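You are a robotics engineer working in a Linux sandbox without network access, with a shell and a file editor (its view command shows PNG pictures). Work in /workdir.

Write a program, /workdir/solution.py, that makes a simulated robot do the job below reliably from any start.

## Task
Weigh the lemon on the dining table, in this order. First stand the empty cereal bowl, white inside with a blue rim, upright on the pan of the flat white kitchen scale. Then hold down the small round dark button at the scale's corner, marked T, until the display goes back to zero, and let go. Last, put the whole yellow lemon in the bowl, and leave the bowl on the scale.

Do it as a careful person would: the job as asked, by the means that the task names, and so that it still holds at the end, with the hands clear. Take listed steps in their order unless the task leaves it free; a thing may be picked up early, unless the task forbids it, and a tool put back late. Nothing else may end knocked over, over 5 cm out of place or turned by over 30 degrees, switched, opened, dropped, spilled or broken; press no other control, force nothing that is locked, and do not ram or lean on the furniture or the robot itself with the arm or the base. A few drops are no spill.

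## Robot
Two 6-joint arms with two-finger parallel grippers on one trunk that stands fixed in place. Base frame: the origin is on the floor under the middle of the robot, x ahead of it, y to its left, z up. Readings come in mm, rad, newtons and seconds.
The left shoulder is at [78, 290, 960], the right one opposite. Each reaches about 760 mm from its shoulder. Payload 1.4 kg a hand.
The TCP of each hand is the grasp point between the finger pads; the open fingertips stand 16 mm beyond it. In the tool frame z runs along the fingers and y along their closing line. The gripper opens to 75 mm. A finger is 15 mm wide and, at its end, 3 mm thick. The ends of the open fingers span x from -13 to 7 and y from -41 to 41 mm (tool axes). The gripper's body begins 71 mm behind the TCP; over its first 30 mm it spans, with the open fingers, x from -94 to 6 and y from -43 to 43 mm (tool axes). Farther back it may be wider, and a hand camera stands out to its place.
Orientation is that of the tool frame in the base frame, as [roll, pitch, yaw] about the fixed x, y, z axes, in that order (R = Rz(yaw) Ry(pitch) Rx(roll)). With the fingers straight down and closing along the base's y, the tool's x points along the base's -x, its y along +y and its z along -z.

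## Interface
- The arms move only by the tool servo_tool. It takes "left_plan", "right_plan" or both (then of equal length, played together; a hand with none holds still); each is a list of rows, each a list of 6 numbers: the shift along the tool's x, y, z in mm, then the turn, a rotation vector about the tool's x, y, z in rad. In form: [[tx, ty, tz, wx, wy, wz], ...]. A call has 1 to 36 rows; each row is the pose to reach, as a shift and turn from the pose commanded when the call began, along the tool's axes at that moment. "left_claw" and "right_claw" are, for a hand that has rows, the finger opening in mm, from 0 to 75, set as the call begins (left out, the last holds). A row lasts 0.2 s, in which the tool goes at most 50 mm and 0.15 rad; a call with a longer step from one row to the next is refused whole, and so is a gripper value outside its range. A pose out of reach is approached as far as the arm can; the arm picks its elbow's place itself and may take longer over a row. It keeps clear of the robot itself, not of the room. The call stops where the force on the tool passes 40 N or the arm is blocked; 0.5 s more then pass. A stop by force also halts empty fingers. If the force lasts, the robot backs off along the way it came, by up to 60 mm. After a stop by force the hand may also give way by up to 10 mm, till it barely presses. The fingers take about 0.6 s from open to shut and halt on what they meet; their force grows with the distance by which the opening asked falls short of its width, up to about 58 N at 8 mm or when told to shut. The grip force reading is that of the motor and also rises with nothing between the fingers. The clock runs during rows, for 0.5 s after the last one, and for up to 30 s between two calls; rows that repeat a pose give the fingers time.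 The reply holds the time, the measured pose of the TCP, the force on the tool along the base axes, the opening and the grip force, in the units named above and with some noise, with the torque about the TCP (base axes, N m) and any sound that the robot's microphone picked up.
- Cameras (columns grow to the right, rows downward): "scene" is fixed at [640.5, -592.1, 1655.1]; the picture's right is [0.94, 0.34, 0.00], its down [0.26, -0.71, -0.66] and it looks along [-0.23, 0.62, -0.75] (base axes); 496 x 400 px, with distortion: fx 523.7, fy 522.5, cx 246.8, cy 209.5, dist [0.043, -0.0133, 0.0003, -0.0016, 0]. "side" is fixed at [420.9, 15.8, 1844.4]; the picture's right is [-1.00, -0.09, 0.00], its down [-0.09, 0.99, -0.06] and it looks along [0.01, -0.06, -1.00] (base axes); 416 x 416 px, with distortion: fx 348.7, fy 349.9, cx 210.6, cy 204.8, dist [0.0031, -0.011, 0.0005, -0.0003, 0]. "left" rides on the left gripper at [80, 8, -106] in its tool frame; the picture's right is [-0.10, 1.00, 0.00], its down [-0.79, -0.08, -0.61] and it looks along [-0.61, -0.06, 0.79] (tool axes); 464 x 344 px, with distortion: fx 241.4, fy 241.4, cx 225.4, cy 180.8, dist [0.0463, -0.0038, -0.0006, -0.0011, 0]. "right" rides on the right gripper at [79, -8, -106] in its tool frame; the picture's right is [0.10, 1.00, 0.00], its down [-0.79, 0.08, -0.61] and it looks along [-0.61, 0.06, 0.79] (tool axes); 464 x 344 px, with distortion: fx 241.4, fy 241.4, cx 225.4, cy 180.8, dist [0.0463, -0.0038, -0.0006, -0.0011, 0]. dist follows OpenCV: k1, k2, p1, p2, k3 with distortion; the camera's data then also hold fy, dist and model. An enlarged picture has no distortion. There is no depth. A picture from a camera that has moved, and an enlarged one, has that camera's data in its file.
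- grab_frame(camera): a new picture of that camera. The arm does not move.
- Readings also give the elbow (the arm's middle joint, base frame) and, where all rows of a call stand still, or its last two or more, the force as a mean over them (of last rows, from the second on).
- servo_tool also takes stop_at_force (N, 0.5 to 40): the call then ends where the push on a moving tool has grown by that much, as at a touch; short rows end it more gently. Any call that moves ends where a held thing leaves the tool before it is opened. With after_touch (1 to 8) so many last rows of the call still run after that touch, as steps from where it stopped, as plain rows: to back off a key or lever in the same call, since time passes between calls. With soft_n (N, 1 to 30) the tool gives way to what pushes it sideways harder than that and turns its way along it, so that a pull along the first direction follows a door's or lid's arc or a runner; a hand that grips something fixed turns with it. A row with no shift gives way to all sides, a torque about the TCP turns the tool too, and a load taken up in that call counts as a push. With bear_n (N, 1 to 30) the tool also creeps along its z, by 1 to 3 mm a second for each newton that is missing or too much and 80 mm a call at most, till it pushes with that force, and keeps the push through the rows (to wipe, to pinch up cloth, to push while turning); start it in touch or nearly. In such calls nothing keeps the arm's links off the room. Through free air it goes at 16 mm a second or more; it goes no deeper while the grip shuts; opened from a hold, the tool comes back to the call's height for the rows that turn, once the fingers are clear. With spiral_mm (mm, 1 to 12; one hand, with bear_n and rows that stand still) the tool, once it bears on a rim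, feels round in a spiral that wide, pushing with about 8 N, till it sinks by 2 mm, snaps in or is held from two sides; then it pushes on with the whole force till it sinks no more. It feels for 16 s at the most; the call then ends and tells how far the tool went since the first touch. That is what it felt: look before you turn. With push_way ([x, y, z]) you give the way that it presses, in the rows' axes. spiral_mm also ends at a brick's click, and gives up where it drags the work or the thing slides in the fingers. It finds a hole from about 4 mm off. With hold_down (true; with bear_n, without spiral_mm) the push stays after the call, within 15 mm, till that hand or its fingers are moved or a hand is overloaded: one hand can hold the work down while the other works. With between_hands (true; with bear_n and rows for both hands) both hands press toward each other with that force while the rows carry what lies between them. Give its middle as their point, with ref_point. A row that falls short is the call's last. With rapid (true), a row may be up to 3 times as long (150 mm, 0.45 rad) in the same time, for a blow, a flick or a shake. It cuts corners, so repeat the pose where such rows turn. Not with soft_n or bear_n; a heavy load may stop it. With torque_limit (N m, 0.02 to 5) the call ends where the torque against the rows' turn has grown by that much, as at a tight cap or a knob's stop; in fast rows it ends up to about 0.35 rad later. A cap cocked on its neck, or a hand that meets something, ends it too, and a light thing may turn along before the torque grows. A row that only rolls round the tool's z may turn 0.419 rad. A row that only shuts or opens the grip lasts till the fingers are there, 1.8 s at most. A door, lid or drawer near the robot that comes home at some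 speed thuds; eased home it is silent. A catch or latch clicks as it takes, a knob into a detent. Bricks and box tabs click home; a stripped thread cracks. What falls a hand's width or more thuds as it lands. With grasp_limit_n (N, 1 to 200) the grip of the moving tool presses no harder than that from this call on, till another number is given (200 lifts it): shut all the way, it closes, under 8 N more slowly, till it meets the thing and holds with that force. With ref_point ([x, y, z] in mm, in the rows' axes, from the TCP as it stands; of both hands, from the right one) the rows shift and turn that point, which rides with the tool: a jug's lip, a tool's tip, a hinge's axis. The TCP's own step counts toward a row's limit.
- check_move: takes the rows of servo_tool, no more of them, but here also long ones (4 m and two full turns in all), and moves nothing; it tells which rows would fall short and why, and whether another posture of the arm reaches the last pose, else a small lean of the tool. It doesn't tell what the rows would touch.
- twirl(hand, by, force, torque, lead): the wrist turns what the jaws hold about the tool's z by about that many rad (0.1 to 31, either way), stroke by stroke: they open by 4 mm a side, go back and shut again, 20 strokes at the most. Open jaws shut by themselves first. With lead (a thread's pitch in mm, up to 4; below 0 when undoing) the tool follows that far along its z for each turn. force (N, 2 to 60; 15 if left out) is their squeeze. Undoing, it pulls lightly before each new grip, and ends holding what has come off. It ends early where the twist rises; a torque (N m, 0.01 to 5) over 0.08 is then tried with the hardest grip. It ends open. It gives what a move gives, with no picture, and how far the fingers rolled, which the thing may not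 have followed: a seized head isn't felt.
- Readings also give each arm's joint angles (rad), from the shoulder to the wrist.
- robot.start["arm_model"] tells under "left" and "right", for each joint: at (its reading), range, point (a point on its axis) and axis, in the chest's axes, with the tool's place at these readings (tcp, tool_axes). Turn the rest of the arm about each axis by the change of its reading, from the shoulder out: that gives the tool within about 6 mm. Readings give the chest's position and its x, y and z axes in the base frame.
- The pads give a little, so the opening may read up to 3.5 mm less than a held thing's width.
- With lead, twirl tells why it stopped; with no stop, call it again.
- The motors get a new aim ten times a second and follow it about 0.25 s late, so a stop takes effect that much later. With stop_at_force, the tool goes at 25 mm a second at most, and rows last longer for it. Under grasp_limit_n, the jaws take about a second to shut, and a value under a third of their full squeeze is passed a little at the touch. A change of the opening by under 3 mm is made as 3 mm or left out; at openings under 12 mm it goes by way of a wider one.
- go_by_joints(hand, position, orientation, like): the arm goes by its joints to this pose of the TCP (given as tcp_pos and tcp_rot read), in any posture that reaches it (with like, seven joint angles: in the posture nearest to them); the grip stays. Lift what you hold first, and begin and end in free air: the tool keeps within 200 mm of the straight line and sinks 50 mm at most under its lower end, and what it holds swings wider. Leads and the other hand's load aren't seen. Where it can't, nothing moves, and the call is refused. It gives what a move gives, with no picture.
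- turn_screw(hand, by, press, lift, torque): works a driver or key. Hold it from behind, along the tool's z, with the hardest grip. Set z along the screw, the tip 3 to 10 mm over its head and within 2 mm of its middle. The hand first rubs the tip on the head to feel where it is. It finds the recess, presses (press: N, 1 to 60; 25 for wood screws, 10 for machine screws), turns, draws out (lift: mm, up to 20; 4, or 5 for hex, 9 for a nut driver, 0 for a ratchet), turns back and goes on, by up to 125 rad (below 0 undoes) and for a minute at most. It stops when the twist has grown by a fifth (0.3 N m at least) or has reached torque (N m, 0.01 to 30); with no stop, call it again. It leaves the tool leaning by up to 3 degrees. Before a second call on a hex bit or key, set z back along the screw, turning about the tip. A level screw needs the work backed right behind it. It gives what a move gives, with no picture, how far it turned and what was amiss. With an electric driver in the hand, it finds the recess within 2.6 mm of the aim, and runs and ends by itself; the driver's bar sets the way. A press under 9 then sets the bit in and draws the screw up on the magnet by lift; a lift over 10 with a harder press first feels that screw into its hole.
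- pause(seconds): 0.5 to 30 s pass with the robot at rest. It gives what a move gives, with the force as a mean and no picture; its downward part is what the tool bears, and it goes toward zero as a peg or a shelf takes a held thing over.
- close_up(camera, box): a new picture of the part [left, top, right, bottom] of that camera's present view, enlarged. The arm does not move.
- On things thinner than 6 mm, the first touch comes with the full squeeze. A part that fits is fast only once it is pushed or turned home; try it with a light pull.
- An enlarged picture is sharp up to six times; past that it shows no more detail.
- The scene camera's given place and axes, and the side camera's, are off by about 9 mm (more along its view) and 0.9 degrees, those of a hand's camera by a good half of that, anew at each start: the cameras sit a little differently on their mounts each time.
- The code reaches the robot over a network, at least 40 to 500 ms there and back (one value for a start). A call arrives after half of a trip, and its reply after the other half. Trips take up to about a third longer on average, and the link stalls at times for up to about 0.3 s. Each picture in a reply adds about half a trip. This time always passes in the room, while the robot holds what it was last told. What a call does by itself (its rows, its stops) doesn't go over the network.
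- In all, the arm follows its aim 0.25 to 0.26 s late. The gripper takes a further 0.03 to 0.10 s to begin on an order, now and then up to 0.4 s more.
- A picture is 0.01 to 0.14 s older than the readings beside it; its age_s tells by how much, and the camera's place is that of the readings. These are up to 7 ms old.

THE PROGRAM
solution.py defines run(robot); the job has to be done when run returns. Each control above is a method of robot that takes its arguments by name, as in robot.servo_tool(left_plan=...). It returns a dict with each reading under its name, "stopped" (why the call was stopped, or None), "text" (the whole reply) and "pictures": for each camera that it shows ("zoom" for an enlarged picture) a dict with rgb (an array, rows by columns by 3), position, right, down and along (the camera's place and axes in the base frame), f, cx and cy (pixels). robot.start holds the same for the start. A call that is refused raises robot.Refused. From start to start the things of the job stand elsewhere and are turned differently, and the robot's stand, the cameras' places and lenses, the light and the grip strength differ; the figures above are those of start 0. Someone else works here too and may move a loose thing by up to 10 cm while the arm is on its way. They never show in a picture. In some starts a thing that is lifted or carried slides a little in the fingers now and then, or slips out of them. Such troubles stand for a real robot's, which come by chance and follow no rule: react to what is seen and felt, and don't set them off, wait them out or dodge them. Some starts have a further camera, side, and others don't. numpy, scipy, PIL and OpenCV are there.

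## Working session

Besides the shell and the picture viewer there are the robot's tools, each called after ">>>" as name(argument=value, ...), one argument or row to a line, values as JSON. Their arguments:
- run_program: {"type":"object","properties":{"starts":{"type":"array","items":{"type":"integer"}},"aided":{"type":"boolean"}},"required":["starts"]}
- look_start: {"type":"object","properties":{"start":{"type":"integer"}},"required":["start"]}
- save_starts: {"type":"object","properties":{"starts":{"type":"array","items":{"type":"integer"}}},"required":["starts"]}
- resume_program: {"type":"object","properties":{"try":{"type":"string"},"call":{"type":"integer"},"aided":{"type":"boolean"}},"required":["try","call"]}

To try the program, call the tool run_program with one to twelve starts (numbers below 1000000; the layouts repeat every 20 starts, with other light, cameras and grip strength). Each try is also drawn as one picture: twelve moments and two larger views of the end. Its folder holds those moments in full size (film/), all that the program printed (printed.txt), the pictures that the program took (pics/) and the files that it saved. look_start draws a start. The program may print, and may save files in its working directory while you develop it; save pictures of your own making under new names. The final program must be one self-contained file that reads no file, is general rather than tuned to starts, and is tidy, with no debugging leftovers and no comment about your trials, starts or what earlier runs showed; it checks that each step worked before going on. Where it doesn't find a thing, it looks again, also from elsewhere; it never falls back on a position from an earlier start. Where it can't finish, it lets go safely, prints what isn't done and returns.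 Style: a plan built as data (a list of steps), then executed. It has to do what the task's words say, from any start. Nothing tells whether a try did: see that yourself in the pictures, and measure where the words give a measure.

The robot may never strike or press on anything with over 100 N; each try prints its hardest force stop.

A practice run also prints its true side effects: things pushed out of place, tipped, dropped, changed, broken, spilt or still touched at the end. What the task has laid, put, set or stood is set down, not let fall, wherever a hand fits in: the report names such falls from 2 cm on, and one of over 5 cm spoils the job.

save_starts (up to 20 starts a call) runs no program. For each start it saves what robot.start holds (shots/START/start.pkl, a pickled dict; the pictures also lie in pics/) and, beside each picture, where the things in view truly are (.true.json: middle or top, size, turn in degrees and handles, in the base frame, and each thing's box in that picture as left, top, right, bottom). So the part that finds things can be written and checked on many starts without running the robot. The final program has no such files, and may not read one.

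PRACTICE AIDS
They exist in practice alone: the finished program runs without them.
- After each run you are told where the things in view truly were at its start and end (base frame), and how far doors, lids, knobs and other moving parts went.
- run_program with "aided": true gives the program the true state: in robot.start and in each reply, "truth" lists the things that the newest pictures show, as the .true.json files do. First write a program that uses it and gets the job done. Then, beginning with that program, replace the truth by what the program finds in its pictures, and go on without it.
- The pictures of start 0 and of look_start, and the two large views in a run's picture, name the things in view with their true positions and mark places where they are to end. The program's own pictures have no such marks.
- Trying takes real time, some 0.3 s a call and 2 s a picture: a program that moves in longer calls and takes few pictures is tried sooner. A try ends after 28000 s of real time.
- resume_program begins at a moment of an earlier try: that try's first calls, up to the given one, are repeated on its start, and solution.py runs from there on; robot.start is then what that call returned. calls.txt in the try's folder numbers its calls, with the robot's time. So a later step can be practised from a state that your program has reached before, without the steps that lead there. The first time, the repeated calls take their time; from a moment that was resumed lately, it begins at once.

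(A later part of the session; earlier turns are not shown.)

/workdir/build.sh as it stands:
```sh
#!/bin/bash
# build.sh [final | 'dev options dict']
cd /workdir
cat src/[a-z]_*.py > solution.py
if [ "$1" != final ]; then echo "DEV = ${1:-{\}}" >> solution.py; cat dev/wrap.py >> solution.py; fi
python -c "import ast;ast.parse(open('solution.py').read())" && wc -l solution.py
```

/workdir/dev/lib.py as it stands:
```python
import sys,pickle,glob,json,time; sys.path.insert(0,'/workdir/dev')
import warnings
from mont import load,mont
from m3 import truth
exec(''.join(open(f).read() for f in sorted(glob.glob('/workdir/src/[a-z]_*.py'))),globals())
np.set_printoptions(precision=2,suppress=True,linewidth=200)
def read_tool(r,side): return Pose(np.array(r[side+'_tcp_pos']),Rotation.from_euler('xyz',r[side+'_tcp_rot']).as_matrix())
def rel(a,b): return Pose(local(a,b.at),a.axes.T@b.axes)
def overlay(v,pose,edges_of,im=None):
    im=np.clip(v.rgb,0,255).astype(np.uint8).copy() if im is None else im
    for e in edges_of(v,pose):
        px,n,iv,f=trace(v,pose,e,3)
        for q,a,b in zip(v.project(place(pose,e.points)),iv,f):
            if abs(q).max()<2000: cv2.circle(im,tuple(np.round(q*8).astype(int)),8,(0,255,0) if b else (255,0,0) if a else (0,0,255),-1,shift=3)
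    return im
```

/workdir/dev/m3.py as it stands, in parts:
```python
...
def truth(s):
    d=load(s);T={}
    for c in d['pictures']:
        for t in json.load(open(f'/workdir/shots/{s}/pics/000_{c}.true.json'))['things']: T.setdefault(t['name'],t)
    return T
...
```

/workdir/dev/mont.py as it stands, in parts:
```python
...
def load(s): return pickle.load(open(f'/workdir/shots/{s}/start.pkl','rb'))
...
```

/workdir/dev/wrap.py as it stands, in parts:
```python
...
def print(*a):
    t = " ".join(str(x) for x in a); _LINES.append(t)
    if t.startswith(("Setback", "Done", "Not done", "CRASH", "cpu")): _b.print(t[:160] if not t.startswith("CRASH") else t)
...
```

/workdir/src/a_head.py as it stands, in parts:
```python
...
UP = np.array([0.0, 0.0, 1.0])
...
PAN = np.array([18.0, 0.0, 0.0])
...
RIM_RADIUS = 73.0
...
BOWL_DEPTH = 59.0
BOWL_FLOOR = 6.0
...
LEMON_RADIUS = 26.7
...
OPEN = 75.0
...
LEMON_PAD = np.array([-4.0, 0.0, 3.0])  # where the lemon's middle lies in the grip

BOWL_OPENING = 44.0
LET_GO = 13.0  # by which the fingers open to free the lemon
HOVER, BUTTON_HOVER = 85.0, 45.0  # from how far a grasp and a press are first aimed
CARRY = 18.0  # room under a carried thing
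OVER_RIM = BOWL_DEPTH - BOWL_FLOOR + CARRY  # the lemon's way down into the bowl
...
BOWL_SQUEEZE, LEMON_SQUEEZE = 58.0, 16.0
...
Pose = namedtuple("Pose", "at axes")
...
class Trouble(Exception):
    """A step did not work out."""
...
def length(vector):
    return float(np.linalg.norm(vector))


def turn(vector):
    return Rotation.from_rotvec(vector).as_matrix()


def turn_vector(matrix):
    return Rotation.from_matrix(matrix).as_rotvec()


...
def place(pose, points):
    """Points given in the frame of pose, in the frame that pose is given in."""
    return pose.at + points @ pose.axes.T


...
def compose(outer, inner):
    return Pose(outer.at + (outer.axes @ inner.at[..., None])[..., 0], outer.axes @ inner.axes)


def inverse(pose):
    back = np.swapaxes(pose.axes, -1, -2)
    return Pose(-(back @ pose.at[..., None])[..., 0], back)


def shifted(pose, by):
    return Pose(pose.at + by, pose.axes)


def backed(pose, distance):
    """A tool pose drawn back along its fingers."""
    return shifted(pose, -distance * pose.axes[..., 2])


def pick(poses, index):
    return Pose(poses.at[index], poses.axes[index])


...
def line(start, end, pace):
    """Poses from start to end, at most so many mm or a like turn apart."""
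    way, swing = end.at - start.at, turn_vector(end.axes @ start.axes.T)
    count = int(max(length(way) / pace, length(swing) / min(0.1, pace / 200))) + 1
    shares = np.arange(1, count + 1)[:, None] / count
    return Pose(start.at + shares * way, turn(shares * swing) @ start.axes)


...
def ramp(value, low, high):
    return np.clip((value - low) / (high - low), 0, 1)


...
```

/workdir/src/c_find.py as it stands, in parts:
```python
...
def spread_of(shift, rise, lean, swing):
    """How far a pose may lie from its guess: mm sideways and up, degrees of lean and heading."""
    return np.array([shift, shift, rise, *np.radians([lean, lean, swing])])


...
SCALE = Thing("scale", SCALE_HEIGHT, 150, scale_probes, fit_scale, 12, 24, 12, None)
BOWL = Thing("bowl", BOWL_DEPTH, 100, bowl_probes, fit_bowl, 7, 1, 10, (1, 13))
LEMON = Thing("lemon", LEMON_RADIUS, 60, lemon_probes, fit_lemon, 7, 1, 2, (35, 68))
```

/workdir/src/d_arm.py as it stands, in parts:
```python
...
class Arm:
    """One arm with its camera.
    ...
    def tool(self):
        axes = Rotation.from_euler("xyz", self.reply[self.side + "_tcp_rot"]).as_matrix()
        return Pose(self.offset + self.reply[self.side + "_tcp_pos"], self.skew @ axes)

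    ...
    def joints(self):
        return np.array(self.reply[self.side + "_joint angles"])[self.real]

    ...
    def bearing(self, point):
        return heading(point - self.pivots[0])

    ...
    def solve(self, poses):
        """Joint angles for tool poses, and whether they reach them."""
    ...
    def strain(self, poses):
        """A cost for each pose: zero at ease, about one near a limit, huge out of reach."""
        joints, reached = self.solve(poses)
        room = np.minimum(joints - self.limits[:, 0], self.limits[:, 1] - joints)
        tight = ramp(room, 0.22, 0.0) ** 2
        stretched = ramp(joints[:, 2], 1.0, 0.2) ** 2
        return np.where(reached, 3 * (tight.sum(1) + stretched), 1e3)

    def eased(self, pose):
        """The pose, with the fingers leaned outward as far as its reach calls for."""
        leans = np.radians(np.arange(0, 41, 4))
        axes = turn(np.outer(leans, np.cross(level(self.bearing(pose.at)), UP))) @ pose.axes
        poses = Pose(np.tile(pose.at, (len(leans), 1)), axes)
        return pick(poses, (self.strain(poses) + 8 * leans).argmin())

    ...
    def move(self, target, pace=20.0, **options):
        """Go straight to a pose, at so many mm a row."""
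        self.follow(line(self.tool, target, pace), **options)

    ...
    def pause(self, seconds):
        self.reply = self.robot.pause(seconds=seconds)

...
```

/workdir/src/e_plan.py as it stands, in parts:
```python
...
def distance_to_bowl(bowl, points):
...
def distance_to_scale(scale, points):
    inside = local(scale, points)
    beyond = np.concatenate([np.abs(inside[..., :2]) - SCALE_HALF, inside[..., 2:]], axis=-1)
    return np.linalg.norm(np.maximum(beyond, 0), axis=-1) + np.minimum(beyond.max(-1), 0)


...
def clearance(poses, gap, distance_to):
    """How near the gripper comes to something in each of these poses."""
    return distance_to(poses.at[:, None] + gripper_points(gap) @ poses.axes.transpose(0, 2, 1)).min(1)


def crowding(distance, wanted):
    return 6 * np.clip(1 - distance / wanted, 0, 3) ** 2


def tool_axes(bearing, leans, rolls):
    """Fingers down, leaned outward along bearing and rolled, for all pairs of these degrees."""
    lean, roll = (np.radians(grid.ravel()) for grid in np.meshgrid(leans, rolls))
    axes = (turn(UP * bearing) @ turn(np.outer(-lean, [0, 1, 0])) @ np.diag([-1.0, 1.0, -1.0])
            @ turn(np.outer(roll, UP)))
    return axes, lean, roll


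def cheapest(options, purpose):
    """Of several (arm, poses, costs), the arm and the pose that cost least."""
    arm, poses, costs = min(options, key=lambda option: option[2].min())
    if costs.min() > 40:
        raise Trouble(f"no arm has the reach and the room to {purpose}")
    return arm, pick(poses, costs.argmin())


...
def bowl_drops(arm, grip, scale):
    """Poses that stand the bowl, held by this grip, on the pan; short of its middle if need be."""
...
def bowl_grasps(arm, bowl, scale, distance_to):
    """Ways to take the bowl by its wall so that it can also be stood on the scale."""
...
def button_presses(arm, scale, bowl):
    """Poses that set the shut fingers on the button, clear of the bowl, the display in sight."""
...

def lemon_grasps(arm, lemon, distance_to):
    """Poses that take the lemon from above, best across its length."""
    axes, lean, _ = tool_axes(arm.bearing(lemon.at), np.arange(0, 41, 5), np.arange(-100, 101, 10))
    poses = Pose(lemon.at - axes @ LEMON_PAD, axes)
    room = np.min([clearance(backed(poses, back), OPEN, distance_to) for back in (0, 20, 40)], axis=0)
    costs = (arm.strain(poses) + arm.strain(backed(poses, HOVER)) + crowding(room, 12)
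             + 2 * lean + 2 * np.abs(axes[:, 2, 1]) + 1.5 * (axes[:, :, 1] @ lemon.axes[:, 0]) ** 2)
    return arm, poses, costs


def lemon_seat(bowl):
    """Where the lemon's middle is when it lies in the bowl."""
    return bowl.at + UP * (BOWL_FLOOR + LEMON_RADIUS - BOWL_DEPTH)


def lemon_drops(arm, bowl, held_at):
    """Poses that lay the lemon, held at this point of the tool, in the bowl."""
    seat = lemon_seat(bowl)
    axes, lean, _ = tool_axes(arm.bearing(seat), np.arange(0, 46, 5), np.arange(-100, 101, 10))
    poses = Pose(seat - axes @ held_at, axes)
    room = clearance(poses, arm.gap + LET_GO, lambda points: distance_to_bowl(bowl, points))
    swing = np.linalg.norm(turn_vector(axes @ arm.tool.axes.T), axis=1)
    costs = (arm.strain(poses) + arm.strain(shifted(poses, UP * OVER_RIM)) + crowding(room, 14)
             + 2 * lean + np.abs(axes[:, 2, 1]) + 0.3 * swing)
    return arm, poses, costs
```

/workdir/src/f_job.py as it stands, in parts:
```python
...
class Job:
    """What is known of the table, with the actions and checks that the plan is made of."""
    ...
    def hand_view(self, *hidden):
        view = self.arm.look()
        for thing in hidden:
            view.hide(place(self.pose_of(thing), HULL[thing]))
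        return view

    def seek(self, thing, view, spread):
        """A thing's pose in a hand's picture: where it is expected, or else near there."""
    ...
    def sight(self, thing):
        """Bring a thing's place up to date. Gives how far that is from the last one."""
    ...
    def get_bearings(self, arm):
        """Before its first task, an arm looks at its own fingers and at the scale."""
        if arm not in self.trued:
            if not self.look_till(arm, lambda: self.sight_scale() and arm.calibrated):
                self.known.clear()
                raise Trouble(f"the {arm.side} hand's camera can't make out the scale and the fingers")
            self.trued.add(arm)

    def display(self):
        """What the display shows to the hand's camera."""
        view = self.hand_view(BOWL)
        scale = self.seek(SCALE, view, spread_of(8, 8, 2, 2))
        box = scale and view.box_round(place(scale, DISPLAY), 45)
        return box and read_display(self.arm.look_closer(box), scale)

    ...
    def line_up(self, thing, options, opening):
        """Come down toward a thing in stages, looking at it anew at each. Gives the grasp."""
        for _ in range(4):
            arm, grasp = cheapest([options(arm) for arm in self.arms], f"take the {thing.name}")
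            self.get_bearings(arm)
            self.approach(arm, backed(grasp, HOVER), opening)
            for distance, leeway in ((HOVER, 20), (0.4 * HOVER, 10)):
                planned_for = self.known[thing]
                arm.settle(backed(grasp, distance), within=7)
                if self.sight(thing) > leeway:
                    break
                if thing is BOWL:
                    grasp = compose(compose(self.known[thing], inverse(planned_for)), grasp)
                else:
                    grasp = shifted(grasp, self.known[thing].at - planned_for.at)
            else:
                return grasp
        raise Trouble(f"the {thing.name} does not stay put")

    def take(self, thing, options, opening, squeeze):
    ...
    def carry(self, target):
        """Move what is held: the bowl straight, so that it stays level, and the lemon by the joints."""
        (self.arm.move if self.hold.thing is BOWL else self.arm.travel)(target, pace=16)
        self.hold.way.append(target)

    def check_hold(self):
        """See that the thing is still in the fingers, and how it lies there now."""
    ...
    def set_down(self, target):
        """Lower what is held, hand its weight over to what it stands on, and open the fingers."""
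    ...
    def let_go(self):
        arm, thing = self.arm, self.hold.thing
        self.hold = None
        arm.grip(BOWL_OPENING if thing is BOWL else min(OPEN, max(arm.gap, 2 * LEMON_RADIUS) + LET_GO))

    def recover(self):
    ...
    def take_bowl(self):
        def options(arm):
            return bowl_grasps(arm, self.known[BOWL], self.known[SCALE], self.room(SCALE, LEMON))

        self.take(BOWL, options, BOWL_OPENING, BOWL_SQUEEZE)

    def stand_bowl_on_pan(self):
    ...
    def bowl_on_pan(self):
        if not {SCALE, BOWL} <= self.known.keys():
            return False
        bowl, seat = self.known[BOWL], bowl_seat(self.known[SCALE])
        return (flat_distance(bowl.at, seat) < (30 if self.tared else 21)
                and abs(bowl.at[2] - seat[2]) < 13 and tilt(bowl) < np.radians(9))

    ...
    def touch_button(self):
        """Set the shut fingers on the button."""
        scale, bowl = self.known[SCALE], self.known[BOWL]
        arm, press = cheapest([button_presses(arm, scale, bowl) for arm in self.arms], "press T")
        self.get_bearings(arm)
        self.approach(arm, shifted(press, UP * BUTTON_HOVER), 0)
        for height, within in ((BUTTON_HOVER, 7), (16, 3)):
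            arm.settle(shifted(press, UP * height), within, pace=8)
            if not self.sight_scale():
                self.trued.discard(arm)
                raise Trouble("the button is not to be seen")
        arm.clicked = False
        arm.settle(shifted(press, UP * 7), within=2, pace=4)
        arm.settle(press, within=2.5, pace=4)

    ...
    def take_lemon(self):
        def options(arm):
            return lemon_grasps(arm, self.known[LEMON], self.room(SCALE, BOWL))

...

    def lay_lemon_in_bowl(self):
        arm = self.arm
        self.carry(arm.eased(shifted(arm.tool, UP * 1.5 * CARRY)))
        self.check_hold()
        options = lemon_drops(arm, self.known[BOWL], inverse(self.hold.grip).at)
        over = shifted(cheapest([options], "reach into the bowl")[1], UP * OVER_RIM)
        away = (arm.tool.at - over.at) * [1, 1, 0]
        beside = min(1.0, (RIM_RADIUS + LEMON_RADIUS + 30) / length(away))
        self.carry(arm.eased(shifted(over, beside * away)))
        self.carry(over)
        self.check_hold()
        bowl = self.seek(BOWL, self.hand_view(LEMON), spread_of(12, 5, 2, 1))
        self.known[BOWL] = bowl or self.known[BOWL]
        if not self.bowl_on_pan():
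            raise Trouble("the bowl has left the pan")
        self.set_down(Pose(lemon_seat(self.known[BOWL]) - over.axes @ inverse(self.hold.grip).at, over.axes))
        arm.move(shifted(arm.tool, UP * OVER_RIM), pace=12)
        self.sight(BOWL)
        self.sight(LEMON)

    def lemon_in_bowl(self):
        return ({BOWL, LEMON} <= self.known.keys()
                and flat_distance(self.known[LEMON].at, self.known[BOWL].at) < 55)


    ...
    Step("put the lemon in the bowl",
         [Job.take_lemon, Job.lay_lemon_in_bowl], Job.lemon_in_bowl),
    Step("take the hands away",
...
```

```bash
cd /workdir; python - <<'E'
import re
def sub(f,a,b):
    s=open(f).read(); assert s.count(a)==1,(f,a,s.count(a)); open(f,'w').write(s.replace(a,b))
sub('src/d_arm.py','''        stretched = ramp(joints[:, 2], 1.0, 0.2) ** 2
''','''        stretched = 2 * ramp(joints[:, 2], 1.0, 0.2) ** 2
''')
s=open('src/e_plan.py').read()
i=s.index('def lemon_grasps')
s=s[:i]+'''def lemon_seat(bowl):
    """Where the lemon's middle is when it lies in the bowl."""
    return bowl.at + UP * (BOWL_FLOOR + LEMON_RADIUS - BOWL_DEPTH)


def over_rim(pose):
    """The pose from which the hand slants down to this one in the bowl."""
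    return shifted(pose, OVER_RIM * (UP - pose.axes[..., 2] * [0.5, 0.5, 0]))


def lemon_drops(arm, bowl, held_at):
    """Poses that lay the lemon, held at this point of the tool, in the bowl."""
    seat = lemon_seat(bowl)
    axes, lean, _ = tool_axes(arm.bearing(seat), np.arange(0, 46, 5), np.arange(-100, 101, 10))
    poses = Pose(seat - axes @ held_at, axes)
    room = clearance(poses, LEMON_OPENING, lambda points: distance_to_bowl(bowl, points))
    swing = np.linalg.norm(turn_vector(axes @ arm.tool.axes.T), axis=1)
    costs = (arm.strain(poses) + arm.strain(over_rim(poses)) + crowding(room, 14)
             + 2 * lean + np.abs(axes[:, 2, 1]) + 0.3 * swing)
    return arm, poses, costs


def lemon_grasps(arm, lemon, bowl, distance_to):
    """Ways to take the lemon from above, best across its length, to lay it in the bowl."""
    axes, lean, _ = tool_axes(arm.bearing(lemon.at), np.arange(0, 41, 5), np.arange(-100, 101, 10))
    poses = Pose(lemon.at - axes @ LEMON_PAD, axes)
    room = np.min([clearance(backed(poses, back), OPEN, distance_to) for back in (0, 20, 40)], axis=0)
    costs = (arm.strain(poses) + arm.strain(backed(poses, HOVER)) + crowding(room, 12)
             + 2 * lean + 2 * np.abs(axes[:, 2, 1]) + 1.5 * (axes[:, :, 1] @ lemon.axes[:, 0]) ** 2)
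    return arm, poses, costs + lemon_drops(arm, bowl, LEMON_PAD)[2].min()
'''
open('src/e_plan.py','w').write(s)
sub('src/a_head.py','''BOWL_OPENING = 44.0
LET_GO = 13.0  # by which the fingers open to free the lemon
''','''BOWL_OPENING, LEMON_OPENING = 44.0, 67.0  # how far the fingers open inside the bowl
''')
sub('src/f_job.py','''        arm.grip(BOWL_OPENING if thing is BOWL else min(OPEN, max(arm.gap, 2 * LEMON_RADIUS) + LET_GO))
''','''        arm.grip(BOWL_OPENING if thing is BOWL else np.clip(arm.gap + 14, LEMON_OPENING, OPEN))
''')
sub('src/f_job.py','''    def display(self):
''','''    def choose(self, options, purpose):
        """The arm that does something most easily, and its pose once it has its bearings."""
        arm, _ = cheapest([options(arm) for arm in self.arms], purpose)
        self.get_bearings(arm)
        return cheapest([options(arm)], purpose)

    def display(self):
''')
sub('src/f_job.py','''            arm, grasp = cheapest([options(arm) for arm in self.arms], f"take the {thing.name}")
            self.get_bearings(arm)
''','''            arm, grasp = self.choose(options, f"take the {thing.name}")
''')
sub('src/f_job.py','''        arm, press = cheapest([button_presses(arm, scale, bowl) for arm in self.arms], "press T")
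        self.get_bearings(arm)
''','''        arm, press = self.choose(lambda arm: button_presses(arm, scale, bowl), "press T")
''')
sub('src/f_job.py','''lemon_grasps(arm, self.known[LEMON], self.room(SCALE, BOWL))''','''lemon_grasps(arm, self.known[LEMON], self.known[BOWL], self.room(SCALE, BOWL))''')
s=open('src/f_job.py').read()
i=s.index('    def lay_lemon_in_bowl'); j=s.index('    def lemon_in_bowl')
s=s[:i]+'''    def carry_lemon_to_bowl(self):
        arm = self.arm
        self.carry(arm.eased(shifted(arm.tool, UP * 1.5 * CARRY)))
        self.check_hold()
        options = lemon_drops(arm, self.known[BOWL], inverse(self.hold.grip).at)
        over = over_rim(cheapest([options], "reach into the bowl")[1])
        away = (arm.tool.at - over.at) * [1, 1, 0]
        beside = min(1.0, (RIM_RADIUS + LEMON_RADIUS + 30) / length(away))
        self.carry(arm.eased(shifted(over, beside * away)))
        self.carry(over)

    def check_bowl(self):
        """See from above that the bowl is still on the pan; if in doubt, once more at rest."""
        expected = self.known[BOWL]
        for _ in range(3):
            self.check_hold()
            seen = self.seek(BOWL, self.hand_view(LEMON), spread_of(12, 5, 2, 1))
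            self.known[BOWL] = seen or expected
            if seen and self.bowl_on_pan():
                return
            self.arm.pause(1.5)
        if not self.bowl_on_pan():
            del self.known[BOWL]
            raise Trouble("the bowl has left the pan")

    def lay_lemon_in_bowl(self):
        arm, axes = self.arm, self.hold.way[-1].axes
        self.set_down(Pose(lemon_seat(self.known[BOWL]) - axes @ inverse(self.hold.grip).at, axes))
        arm.move(over_rim(arm.tool), pace=12)
        self.sight(BOWL)
        self.sight(LEMON)

'''+s[j:]
s=s.replace("[Job.take_lemon, Job.lay_lemon_in_bowl], Job.lemon_in_bowl),","[Job.take_lemon, Job.carry_lemon_to_bowl, Job.check_bowl, Job.lay_lemon_in_bowl],\n         Job.lemon_in_bowl),")
open('src/f_job.py','w').write(s)
E
cd dev; cat > t_plan.py <<'E'
from lib import *
class R: pass
rng=np.random.default_rng(1)
for s in range(20):
    d=load(s);T=truth(s);r=R();r.start=d
    arms=[Arm(r,x) for x in('left','right')]
    if len(sys.argv)>1:
        for a in arms: a.skew=turn(np.radians(rng.normal(0,3,3))); a.offset=rng.normal(0,11,3)*[1,1,.5]
    scale=Pose(np.array(T['kitchen scale']['centre'])+UP*9,np.eye(3)); bowl=Pose(np.array(T['cereal bowl']['centre'])+UP*28,np.eye(3)); lemon=Pose(np.array(T['lemon']['centre']),np.eye(3))
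    goal=place(scale,PAN)+UP*59; on=Pose(goal,np.eye(3))
    def desc(opts,alt=None):
        try: a,p=cheapest(opts,'x')
        except Trouble: return 'NONE',arms[0],arms[0].tool
        q=a.solve(p)[0][0]; q2=a.solve(alt(p))[0][0]
        return f"{a.side[0]} c{min(o[2].min() for o in opts):.1f} ln{np.degrees(np.arccos(-p.axes[2,2])):.0f} e{min(q[2],q2[2]):.2f} w{max(q[3],q2[3]):.2f}",a,p
    t0=time.time()
    tab=lambda P: np.minimum(P[...,2]-750,distance_to_scale(scale,P))
    b,a,pp=desc([bowl_grasps(a,bowl,scale,tab) for a in arms],lambda p:backed(p,HOVER)); t1=time.time()
    grip=compose(inverse(bowl),pp)
    bd,a,pp=desc([bowl_drops(a,grip,scale)],lambda p:shifted(p,UP*CARRY)); short=length(compose(pp,inverse(grip)).at-goal); on=Pose(compose(pp,inverse(grip)).at,np.eye(3))
    p,a,pp=desc([button_presses(a,scale,on) for a in arms],lambda p:shifted(p,UP*BUTTON_HOVER)); cl=clearance(pick(pp,None),0,lambda P:distance_to_bowl(on,P))
    dd=lambda P:np.minimum(tab(P),distance_to_bowl(on,P))
    l,a,pp=desc([lemon_grasps(a,lemon,on,dd) for a in arms],lambda p:backed(p,HOVER)); cl2=clearance(pick(pp,None),75,dd)
    dr,a,pp=desc([lemon_drops(a,on,LEMON_PAD)],over_rim); cl3=clearance(line(pp,over_rim(pp),5),67,lambda P:distance_to_bowl(on,P)).min()
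    print(s,goal[:2],'B',b,'>',bd,round(short),'| T',p,cl.round(),'| L',l,cl2.round(),'| D',dr,cl3.round())
E
python t_plan.py; python t_plan.py 1
```

```text
0 [618.  60.] B r c1.2 ln19 e2.00 w0.55 > r c1.5 ln19 e0.70 w0.97 0 | T r c1.0 ln15 e0.87 w0.97 [25.] | L l c3.2 ln5 e1.09 w1.13 [13.] | D l c3.0 ln35 e0.94 w0.61 9.0
1 [568.  10.] B r c-0.3 ln19 e2.35 w0.52 > r c0.0 ln19 e1.29 w0.70 0 | T r c0.7 ln10 e1.30 w0.86 [21.] | L l c3.2 ln0 e1.19 w1.17 [13.] | D l c2.7 ln30 e0.96 w0.73 10.0
2 [568.  60.] B r c-0.3 ln19 e1.56 w0.68 > r c0.0 ln19 e1.06 w0.80 0 | T r c0.5 ln10 e1.14 w0.94 [25.] | L l c2.5 ln0 e1.44 w1.06 [14.] | D l c2.5 ln25 e0.95 w0.84 11.0
3 [618. 110.] B l c0.3 ln19 e0.77 w0.97 > l c0.0 ln19 e1.33 w0.68 0 | T r c1.2 ln20 e0.89 w0.86 [35.] | L l c3.2 ln10 e1.06 w1.05 [13.] | D l c2.8 ln30 e0.91 w0.75 10.0
4 [568.  10.] B r c-0.3 ln19 e1.92 w0.57 > r c0.0 ln19 e1.29 w0.70 0 | T r c0.7 ln10 e1.30 w0.86 [21.] | L l c3.4 ln10 e0.94 w1.11 [10.] | D l c2.8 ln30 e0.96 w0.73 10.0
5 [618. 110.] B r c6.8 ln19 e1.65 w0.65 > r c7.1 ln19 e0.70 w0.98 28 | T r c2.7 ln35 e1.44 w0.27 [21.] | L l c2.7 ln0 e1.12 w1.20 [14.] | D l c2.7 ln30 e1.07 w0.68 10.0
6 [618.  10.] B r c-0.2 ln19 e1.90 w0.58 > r c0.1 ln19 e0.99 w0.83 0 | T r c0.6 ln10 e0.92 w1.04 [24.] | L l c5.5 ln5 e1.07 w1.14 [13.] | D l c4.9 ln35 e0.64 w0.73 9.0
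7 [518.  10.] B r c-0.3 ln19 e1.84 w0.59 > r c0.0 ln19 e1.57 w0.58 0 | T r c0.5 ln5 e1.49 w0.87 [21.] | L l c2.4 ln0 e1.67 w0.98 [14.] | D l c2.4 ln20 e0.89 w0.97 11.0
8 [618.  60.] B r c1.1 ln19 e1.14 w0.83 > r c1.4 ln19 e0.71 w0.97 0 | T r c0.9 ln15 e0.88 w0.97 [25.] | L l c3.2 ln5 e1.09 w1.13 [13.] | D l c3.0 ln35 e0.95 w0.61 9.0
9 [518. 110.] B r c-0.3 ln19 e2.08 w0.54 > r c0.0 ln19 e1.13 w0.77 0 | T r c0.4 ln5 e1.05 w1.07 [21.] | L l c2.1 ln5 e0.88 w1.22 [13.] | D l c1.8 ln0 e0.81 w1.35 12.0
10 [568. 110.] B r c0.1 ln19 e1.59 w0.67 > r c0.4 ln19 e0.87 w0.90 0 | T r c0.8 ln15 e1.05 w0.88 [27.] | L l c2.4 ln0 e1.29 w1.12 [14.] | D l c2.4 ln20 e0.89 w0.97 11.0
11 [618.  60.] B r c1.2 ln19 e1.30 w0.77 > r c1.5 ln19 e0.71 w0.97 0 | T r c0.9 ln15 e0.87 w0.97 [25.] | L l c8.2 ln15 e0.92 w0.97 [4.] | D l c3.0 ln35 e0.94 w0.61 9.0
12 [618.  60.] B l c1.1 ln19 e0.65 w1.01 > l c0.0 ln19 e1.20 w0.74 0 | T r c1.0 ln15 e0.87 w0.97 [25.] | L l c3.2 ln5 e1.04 w1.15 [13.] | D l c3.0 ln35 e0.94 w0.61 9.0
13 [568.  60.] B r c-0.3 ln19 e2.01 w0.55 > r c0.0 ln19 e1.06 w0.80 0 | T r c0.5 ln10 e1.14 w0.94 [25.] | L l c3.1 ln0 e1.30 w1.12 [11.] | D l c2.5 ln25 e0.95 w0.84 11.0
14 [618.  10.] B r c-0.2 ln19 e2.05 w0.54 > r c0.1 ln19 e0.99 w0.83 0 | T r c0.6 ln10 e0.92 w1.04 [24.] | L l c5.0 ln5 e1.13 w1.11 [13.] | D l c4.8 ln35 e0.64 w0.73 9.0
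15 [568.  60.] B r c-0.3 ln19 e2.31 w0.52 > r c0.0 ln19 e1.06 w0.80 0 | T r c0.5 ln10 e1.14 w0.94 [25.] | L l c2.5 ln0 e1.30 w1.12 [14.] | D l c2.5 ln25 e0.95 w0.84 11.0
16 [568.  60.] B r c-0.3 ln19 e1.36 w0.75 > r c0.0 ln19 e1.06 w0.80 0 | T r c0.5 ln10 e1.14 w0.94 [25.] | L l c3.6 ln0 e1.19 w1.17 [11.] | D l c2.5 ln25 e0.96 w0.84 11.0
17 [568.  60.] B r c-0.3 ln19 e1.75 w0.62 > r c0.0 ln19 e1.06 w0.80 0 | T r c0.5 ln10 e1.14 w0.93 [25.] | L l c2.5 ln0 e1.08 w1.21 [14.] | D l c2.5 ln25 e0.96 w0.84 11.0
18 [568.  10.] B r c-0.3 ln19 e1.68 w0.64 > r c0.0 ln19 e1.29 w0.70 0 | T r c0.7 ln10 e1.30 w0.86 [21.] | L l c2.8 ln0 e1.30 w1.12 [14.] | D l c2.8 ln30 e0.96 w0.73 10.0
19 [518.  60.] B r c-0.3 ln19 e1.75 w0.62 > r c0.0 ln19 e1.38 w0.66 0 | T r c0.6 ln10 e1.43 w0.81 [23.] | L l c2.4 ln0 e1.66 w0.98 [14.] | D l c2.1 ln15 e0.89 w1.06 11.0
0 [618.  60.] B r c0.0 ln19 e2.06 w0.48 > r c0.3 ln19 e0.88 w0.83 0 | T r c0.8 ln15 e1.03 w0.84 [25.] | L l c3.4 ln5 e1.06 w1.09 [13.] | D l c3.2 ln35 e0.88 w0.57 9.0
1 [568.  10.] B r c-0.3 ln19 e2.34 w0.51 > r c0.0 ln19 e1.37 w0.64 0 | T r c0.7 ln10 e1.35 w0.82 [21.] | L l c3.2 ln0 e1.19 w1.19 [13.] | D l c2.8 ln30 e0.95 w0.77 10.0
2 [568.  60.] B r c-0.3 ln19 e1.59 w0.75 > r c0.0 ln19 e1.02 w0.94 0 | T r c0.5 ln10 e1.10 w1.06 [25.] | L l c3.0 ln0 e1.22 w1.26 [14.] | D l c3.0 ln35 e0.99 w0.78 9.0
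3 [618. 110.] B l c1.7 ln19 e0.59 w1.14 > l c0.0 ln19 e1.18 w0.86 0 | T r c1.3 ln25 e0.95 w0.78 [32.] | L l c3.5 ln15 e1.11 w1.02 [12.] | D l c3.0 ln35 e0.95 w0.73 9.0
4 [568.  10.] B r c-0.3 ln19 e1.80 w0.69 > r c0.0 ln19 e1.04 w0.90 0 | T r c0.7 ln10 e1.12 w1.02 [21.] | L l c3.4 ln10 e0.95 w1.05 [10.] | D l c2.8 ln30 e0.97 w0.66 10.0
5 [618. 110.] B r c3.4 ln19 e1.76 w0.57 > r c3.7 ln19 e0.63 w0.98 7 | T r c1.1 ln20 e1.01 w0.78 [28.] | L l c3.0 ln0 e1.03 w1.23 [14.] | D l c3.0 ln35 e1.07 w0.55 9.0
6 [618.  10.] B r c0.1 ln19 e1.83 w0.65 > r c0.3 ln19 e0.87 w0.92 0 | T r c0.8 ln15 e1.05 w0.92 [29.] | L l c3.8 ln0 e0.91 w1.29 [14.] | D l c3.4 ln35 e0.84 w0.66 9.0
7 [518.  10.] B r c-0.3 ln19 e1.83 w0.61 > r c0.0 ln19 e1.56 w0.63 0 | T r c0.5 ln5 e1.46 w0.93 [21.] | L l c2.3 ln0 e1.73 w0.90 [14.] | D l c2.3 ln20 e1.02 w0.84 11.0
8 [618.  60.] B r c0.8 ln19 e1.18 w0.80 > r c1.1 ln19 e0.75 w0.92 0 | T r c0.8 ln15 e0.96 w0.91 [25.] | L l c3.2 ln5 e1.14 w1.09 [13.] | D l c3.0 ln35 e1.01 w0.57 9.0
9 [518. 110.] B r c-0.3 ln19 e2.10 w0.52 > r c0.0 ln19 e1.11 w0.77 0 | T r c0.4 ln5 e1.00 w1.08 [21.] | L l c1.7 ln5 e0.92 w1.19 [13.] | D l c1.4 ln0 e0.95 w1.25 12.0
10 [568. 110.] B r c-0.2 ln19 e1.64 w0.58 > r c0.1 ln19 e0.96 w0.76 0 | T r c0.7 ln10 e0.90 w0.97 [22.] | L l c2.4 ln0 e1.20 w1.23 [14.] | D l c2.4 ln25 e0.99 w0.88 11.0
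11 [618.  60.] B r c0.9 ln19 e1.32 w0.83 > r c1.2 ln19 e0.73 w1.02 0 | T r c1.0 ln15 e0.86 w1.03 [25.] | L l c8.6 ln15 e0.84 w1.00 [4.] | D l c3.2 ln35 e0.87 w0.65 9.0
12 [618.  60.] B l c0.9 ln19 e0.68 w1.02 > l c0.0 ln19 e1.20 w0.76 0 | T l c1.0 ln20 e1.33 w0.66 [37.] | L l c3.2 ln5 e1.02 w1.19 [13.] | D l c3.0 ln35 e0.94 w0.64 9.0
13 [568.  60.] B r c-0.3 ln19 e2.09 w0.51 > r c0.0 ln19 e1.27 w0.67 0 | T r c0.5 ln5 e1.17 w0.98 [20.] | L l c3.3 ln0 e1.24 w1.16 [11.] | D l c2.7 ln30 e1.08 w0.71 10.0
14 [618.  10.] B r c-0.3 ln19 e2.09 w0.44 > r c0.0 ln19 e1.07 w0.69 0 | T r c0.5 ln10 e1.02 w0.89 [24.] | L l c5.3 ln5 e1.12 w1.12 [13.] | D l c5.1 ln40 e0.89 w0.53 7.0
15 [568.  60.] B r c-0.3 ln19 e2.35 w0.48 > r c0.0 ln19 e1.16 w0.71 0 | T r c0.5 ln10 e1.16 w0.88 [25.] | L l c2.2 ln0 e1.51 w1.05 [14.] | D l c2.2 ln20 e0.97 w0.93 11.0
16 [568.  60.] B r c-0.3 ln19 e1.32 w0.84 > r c0.0 ln19 e0.94 w0.94 0 | T r c0.5 ln10 e1.15 w0.99 [25.] | L l c4.5 ln5 e1.01 w1.28 [10.] | D l c3.0 ln35 e0.93 w0.75 9.0
17 [568.  60.] B r c-0.2 ln19 e1.65 w0.71 > r c0.1 ln19 e0.98 w0.90 0 | T r c0.5 ln10 e0.96 w1.08 [25.] | L l c2.4 ln0 e1.25 w1.15 [14.] | D l c2.4 ln20 e0.87 w1.00 11.0
18 [568.  10.] B r c-0.3 ln19 e1.63 w0.65 > r c0.0 ln19 e1.22 w0.72 0 | T r c0.7 ln10 e1.21 w0.90 [21.] | L l c2.8 ln0 e1.30 w1.12 [14.] | D l c2.8 ln30 e0.94 w0.75 10.0
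19 [518.  60.] B r c-0.3 ln19 e1.82 w0.60 > r c0.0 ln19 e1.40 w0.66 0 | T r c0.6 ln10 e1.41 w0.84 [23.] | L l c2.6 ln0 e1.60 w1.08 [14.] | D l c2.3 ln20 e1.01 w1.01 11.0
```

```bash
cd /workdir; python - <<'E'
def sub(f,a,b):
    s=open(f).read(); assert s.count(a)==1,(f,a,s.count(a)); open(f,'w').write(s.replace(a,b))
sub('src/f_job.py','''        self.take(BOWL, options, BOWL_OPENING, BOWL_SQUEEZE)
''','''        self.tared = self.tared and self.lemon_in_bowl()  # an empty bowl that is moved is tared anew
        self.take(BOWL, options, BOWL_OPENING, BOWL_SQUEEZE)
''')
E
cd dev; python - <<'E'
from lib import *
print([s for s in range(40) if 'side' not in load(s)['pictures']])
E
cd ..; ./build.sh "{'noside':1}"
```

```text
[]
1506 solution.py
```

>>> run_program(
  starts=[74,66,65,63,72,71,68,60,69,61,64,76],
  aided=true,
)

```text
start 74: the program ran to its end; ended at 125 s after 84 calls; force stops 0; side effects: none; picture: runs/012_start74/film.png
truly, at the start (base frame, mm): cereal bowl middle [528.0, -212.0, 781.0], turned -106.0 degrees; kitchen scale pan top [618.0, 10.0, 768.0], turned -90.0 degrees; kitchen scale tare button middle [514.0, -45.0, 769.0], slid to -0.0 (shut 0.0, open 2.0); lemon middle [505.0, 223.0, 777.0]; kitchen scale middle [600.0, 10.0, 759.0], turned -90.0 degrees
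truly, at the end (base frame, mm): cereal bowl middle [619.0, 12.0, 799.0], turned -83.0 degrees; kitchen scale pan top [618.0, 10.0, 768.0], turned -90.0 degrees; kitchen scale tare button middle [514.0, -45.0, 769.0], slid to -0.0 (shut 0.0, open 2.0); lemon middle [622.0, 4.0, 802.0]
truly, parts that move: kitchen scale tare button slides from 0 (shut) to 2 (open) mm: -0 at the start, -0 to 2 on the way, -0 at the end
Done: the lemon is being weighed in the bowl.
cpu 5.0 calls 85

start 66: the program ran to its end; ended at 170 s after 95 calls; force stops 0; side effects: none; picture: runs/012_start66/film.png
truly, at the start (base frame, mm): cereal bowl middle [559.0, -202.0, 781.0], turned 115.0 degrees; kitchen scale pan top [618.0, 10.0, 768.0], turned -90.0 degrees; kitchen scale tare button middle [514.0, -45.0, 769.0], slid to -0.0 (shut 0.0, open 2.0); lemon middle [489.0, 138.0, 777.0]; kitchen scale middle [600.0, 10.0, 759.0], turned -90.0 degrees
truly, at the end (base frame, mm): cereal bowl middle [615.0, 11.0, 799.0], turned 144.0 degrees; kitchen scale pan top [618.0, 10.0, 768.0], turned -90.0 degrees; kitchen scale tare button middle [514.0, -45.0, 769.0], slid to -0.0 (shut 0.0, open 2.0); lemon middle [637.0, 7.0, 802.0]
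truly, parts that move: kitchen scale tare button slides from 0 (shut) to 2 (open) mm: -0 at the start, -0 to 2 on the way, -0 at the end
Done: the lemon is being weighed in the bowl.
cpu 7.1 calls 96

start 65: the program ran to its end; ended at 191 s after 119 calls; force stops 0; side effects: none; picture: runs/012_start65/film.png
truly, at the start (base frame, mm): cereal bowl middle [591.0, -145.0, 781.0], turned -64.0 degrees; kitchen scale pan top [618.0, 110.0, 768.0], turned -90.0 degrees; kitchen scale tare button middle [514.0, 55.0, 769.0], slid to -0.0 (shut 0.0, open 2.0); lemon middle [484.0, 315.0, 777.0]; kitchen scale middle [600.0, 110.0, 759.0], turned -90.0 degrees
truly, at the end (base frame, mm): cereal bowl middle [620.0, 109.0, 799.0], turned -64.0 degrees; kitchen scale pan top [618.0, 110.0, 768.0], turned -90.0 degrees; kitchen scale tare button middle [514.0, 55.0, 769.0], slid to -0.0 (shut 0.0, open 2.0); lemon middle [638.0, 95.0, 802.0]; kitchen scale middle [600.0, 110.0, 759.0], turned -90.0 degrees
truly, parts that move: kitchen scale tare button slides from 0 (shut) to 2 (open) mm: -0 at the start, -0 to 2 on the way, -0 at the end
Setback in 'stand the bowl on the scale': the result is not as it should be
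Done: the lemon is being weighed in the bowl.
cpu 8.5 calls 120

start 63: the program ran to its end; ended at 122 s after 79 calls; force stops 0; side effects: none; picture: runs/012_start63/film.png
truly, at the start (base frame, mm): cereal bowl middle [536.0, -165.0, 781.0], turned -43.0 degrees; kitchen scale pan top [618.0, 110.0, 768.0], turned -90.0 degrees; kitchen scale tare button middle [514.0, 55.0, 769.0], slid to -0.0 (shut 0.0, open 2.0); lemon middle [547.0, 274.0, 777.0]; kitchen scale middle [600.0, 110.0, 759.0], turned -90.0 degrees
truly, at the end (base frame, mm): cereal bowl middle [621.0, 109.0, 799.0], turned -37.0 degrees; kitchen scale pan top [618.0, 110.0, 768.0], turned -90.0 degrees; kitchen scale tare button middle [514.0, 55.0, 769.0], slid to -0.0 (shut 0.0, open 2.0); lemon middle [630.0, 112.0, 802.0]; kitchen scale middle [600.0, 110.0, 759.0], turned -90.0 degrees
truly, parts that move: kitchen scale tare button slides from 0 (shut) to 2 (open) mm: -0 at the start, -0 to 2 on the way, -0 at the end; nut cracker lever turns from -65 (shut) to 6 (open) degrees: -65 at the start, -65 to -65 on the way, -65 at the end
Done: the lemon is being weighed in the bowl.
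cpu 4.5 calls 80

start 72: the program ran to its end; ended at 142 s after 96 calls; force stops 0; side effects: none; picture: runs/012_start72/film.png
truly, at the start (base frame, mm): cereal bowl middle [549.0, -162.0, 781.0], turned 115.0 degrees; kitchen scale pan top [618.0, 60.0, 768.0], turned -90.0 degrees; kitchen scale tare button middle [514.0, 5.0, 769.0], slid to -0.0 (shut 0.0, open 2.0); lemon middle [518.0, 249.0, 777.0]; kitchen scale middle [600.0, 60.0, 759.0], turned -90.0 degrees
truly, at the end (base frame, mm): cereal bowl middle [610.0, 54.0, 799.0], turned 126.0 degrees; kitchen scale pan top [618.0, 60.0, 768.0], turned -90.0 degrees; kitchen scale tare button middle [514.0, 5.0, 769.0], slid to -0.0 (shut 0.0, open 2.0); lemon middle [606.0, 57.0, 802.0]
truly, parts that move: kitchen scale tare button slides from 0 (shut) to 2 (open) mm: -0 at the start, -0 to 2 on the way, -0 at the end
Setback in 'stand the bowl on the scale': the bowl is not where it was
Done: the lemon is being weighed in the bowl.
cpu 7.1 calls 97

start 71: the program ran to its end; ended at 137 s after 91 calls; force stops 0; side effects: none; picture: runs/012_start71/film.png
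truly, at the start (base frame, mm): cereal bowl middle [647.0, -144.0, 781.0], turned -153.0 degrees; kitchen scale pan top [618.0, 60.0, 768.0], turned -90.0 degrees; kitchen scale tare button middle [514.0, 5.0, 769.0], slid to -0.0 (shut 0.0, open 2.0); lemon middle [622.0, 189.0, 777.0]; kitchen scale middle [600.0, 60.0, 759.0], turned -90.0 degrees
truly, at the end (base frame, mm): cereal bowl middle [617.0, 62.0, 799.0], turned -124.0 degrees; kitchen scale pan top [618.0, 60.0, 768.0], turned -90.0 degrees; kitchen scale tare button middle [514.0, 5.0, 769.0], slid to -0.0 (shut 0.0, open 2.0); lemon middle [625.0, 57.0, 802.0]
truly, parts that move: kitchen scale tare button slides from 0 (shut) to 2 (open) mm: -0 at the start, -0 to 2 on the way, -0 at the end; nut cracker lever turns from -65 (shut) to 6 (open) degrees: -65 at the start, -65 to -65 on the way, -65 at the end
Done: the lemon is being weighed in the bowl.
cpu 5.2 calls 92

start 68: the program ran to its end; ended at 151 s after 90 calls; force stops 0; side effects: none; picture: runs/012_start68/film.png
truly, at the start (base frame, mm): cereal bowl middle [670.0, -156.0, 781.0], turned 160.0 degrees; kitchen scale pan top [618.0, 60.0, 768.0], turned -90.0 degrees; kitchen scale tare button middle [514.0, 5.0, 769.0], slid to -0.0 (shut 0.0, open 2.0); lemon middle [514.0, 337.0, 777.0]; kitchen scale middle [600.0, 60.0, 759.0], turned -90.0 degrees
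truly, at the end (base frame, mm): cereal bowl middle [615.0, 60.0, 799.0], turned 164.0 degrees; kitchen scale pan top [618.0, 60.0, 768.0], turned -90.0 degrees; kitchen scale tare button middle [514.0, 5.0, 769.0], slid to -0.0 (shut 0.0, open 2.0); lemon middle [619.0, 64.0, 802.0]
truly, parts that move: kitchen scale tare button slides from 0 (shut) to 2 (open) mm: -0 at the start, -0 to 2 on the way, -0 at the end
Done: the lemon is being weighed in the bowl.
cpu 5.8 calls 91

start 60: the program ran to its end; ended at 149 s after 86 calls; force stops 0; side effects: none; picture: runs/012_start60/film.png
truly, at the start (base frame, mm): cereal bowl middle [533.0, -182.0, 781.0], turned 87.0 degrees; kitchen scale pan top [618.0, 60.0, 768.0], turned -90.0 degrees; kitchen scale tare button middle [514.0, 5.0, 769.0], slid to -0.0 (shut 0.0, open 2.0); lemon middle [515.0, 315.0, 777.0]; kitchen scale middle [600.0, 60.0, 759.0], turned -90.0 degrees
truly, at the end (base frame, mm): cereal bowl middle [612.0, 61.0, 799.0], turned 120.0 degrees; kitchen scale pan top [618.0, 60.0, 768.0], turned -90.0 degrees; kitchen scale tare button middle [514.0, 5.0, 769.0], slid to -0.0 (shut 0.0, open 2.0); lemon middle [621.0, 48.0, 802.0]
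truly, parts that move: kitchen scale tare button slides from 0 (shut) to 2 (open) mm: -0 at the start, -0 to 2 on the way, -0 at the end
Done: the lemon is being weighed in the bowl.
cpu 5.4 calls 87

start 69: the program ran to its end; ended at 137 s after 95 calls; force stops 0; side effects: none; picture: runs/012_start69/film.png
truly, at the start (base frame, mm): cereal bowl middle [524.0, -225.0, 781.0], turned 83.0 degrees; kitchen scale pan top [518.0, 110.0, 768.0], turned -90.0 degrees; kitchen scale tare button middle [414.0, 55.0, 769.0], slid to -0.0 (shut 0.0, open 2.0); lemon middle [535.0, 264.0, 777.0]; kitchen scale middle [500.0, 110.0, 759.0], turned -90.0 degrees
truly, at the end (base frame, mm): cereal bowl middle [518.0, 111.0, 799.0], turned 109.0 degrees; kitchen scale pan top [518.0, 110.0, 768.0], turned -90.0 degrees; kitchen scale tare button middle [414.0, 55.0, 769.0], slid to -0.0 (shut 0.0, open 2.0); lemon middle [517.0, 104.0, 802.0]; kitchen scale middle [500.0, 110.0, 759.0], turned -90.0 degrees; slate mat middle [607.0, 476.0, 753.0], turned 178.0 degrees
truly, parts that move: kitchen scale tare button slides from 0 (shut) to 2 (open) mm: -0 at the start, -0 to 2 on the way, -0 at the end; nut cracker lever turns from -65 (shut) to 6 (open) degrees: -65 at the start, -65 to -65 on the way, -65 at the end
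Done: the lemon is being weighed in the bowl.
cpu 6.3 calls 96

start 61: the program ran to its end; ended at 123 s after 82 calls; force stops 0; side effects: none; picture: runs/012_start61/film.png
truly, at the start (base frame, mm): cereal bowl middle [462.0, -287.0, 781.0], turned 173.0 degrees; kitchen scale pan top [568.0, 10.0, 768.0], turned -90.0 degrees; kitchen scale tare button middle [464.0, -45.0, 769.0], slid to -0.0 (shut 0.0, open 2.0); lemon middle [440.0, 130.0, 777.0]; kitchen scale middle [550.0, 10.0, 759.0], turned -90.0 degrees
truly, at the end (base frame, mm): cereal bowl middle [569.0, 9.0, 799.0], turned -171.0 degrees; kitchen scale pan top [568.0, 10.0, 768.0], turned -90.0 degrees; kitchen scale tare button middle [464.0, -45.0, 769.0], slid to -0.0 (shut 0.0, open 2.0); lemon middle [574.0, 5.0, 802.0]; slate mat middle [657.0, 376.0, 753.0], turned 178.0 degrees
truly, parts that move: kitchen scale tare button slides from 0 (shut) to 2 (open) mm: -0 at the start, -0 to 2 on the way, -0 at the end
Done: the lemon is being weighed in the bowl.
cpu 4.9 calls 83

start 64: the program ran to its end; ended at 121 s after 87 calls; force stops 0; side effects: none; picture: runs/012_start64/film.png
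truly, at the start (base frame, mm): cereal bowl middle [558.0, -227.0, 781.0], turned -93.0 degrees; kitchen scale pan top [568.0, 10.0, 768.0], turned -90.0 degrees; kitchen scale tare button middle [464.0, -45.0, 769.0], slid to -0.0 (shut 0.0, open 2.0); lemon middle [540.0, 152.0, 777.0]; kitchen scale middle [550.0, 10.0, 759.0], turned -90.0 degrees
truly, at the end (base frame, mm): cereal bowl middle [567.0, 9.0, 799.0], turned -76.0 degrees; kitchen scale pan top [568.0, 10.0, 768.0], turned -90.0 degrees; kitchen scale tare button middle [464.0, -45.0, 769.0], slid to -0.0 (shut 0.0, open 2.0); lemon middle [567.0, 16.0, 802.0]; slate mat middle [657.0, 376.0, 753.0], turned 178.0 degrees
truly, parts that move: kitchen scale tare button slides from 0 (shut) to 2 (open) mm: -0 at the start, -0 to 2 on the way, -0 at the end; nut cracker lever turns from -65 (shut) to 6 (open) degrees: -65 at the start, -65 to -65 on the way, -65 at the end
Done: the lemon is being weighed in the bowl.
cpu 5.1 calls 88

start 76: the program ran to its end; ended at 123 s after 83 calls; force stops 0; side effects: none; picture: runs/012_start76/film.png
truly, at the start (base frame, mm): cereal bowl middle [633.0, -125.0, 781.0], turned -93.0 degrees; kitchen scale pan top [568.0, 60.0, 768.0], turned -90.0 degrees; kitchen scale tare button middle [464.0, 5.0, 769.0], slid to -0.0 (shut 0.0, open 2.0); lemon middle [486.0, 187.0, 777.0]; kitchen scale middle [550.0, 60.0, 759.0], turned -90.0 degrees
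truly, at the end (base frame, mm): cereal bowl middle [570.0, 62.0, 799.0], turned -71.0 degrees; kitchen scale pan top [568.0, 60.0, 768.0], turned -90.0 degrees; kitchen scale tare button middle [464.0, 5.0, 769.0], slid to -0.0 (shut 0.0, open 2.0); lemon middle [582.0, 59.0, 802.0]; slate mat middle [657.0, 426.0, 753.0], turned 178.0 degrees; kitchen scale middle [550.0, 60.0, 759.0], turned -90.0 degrees
truly, parts that move: kitchen scale tare button slides from 0 (shut) to 2 (open) mm: -0 at the start, -0 to 2 on the way, -0 at the end
Done: the lemon is being weighed in the bowl.
cpu 4.7 calls 84
```

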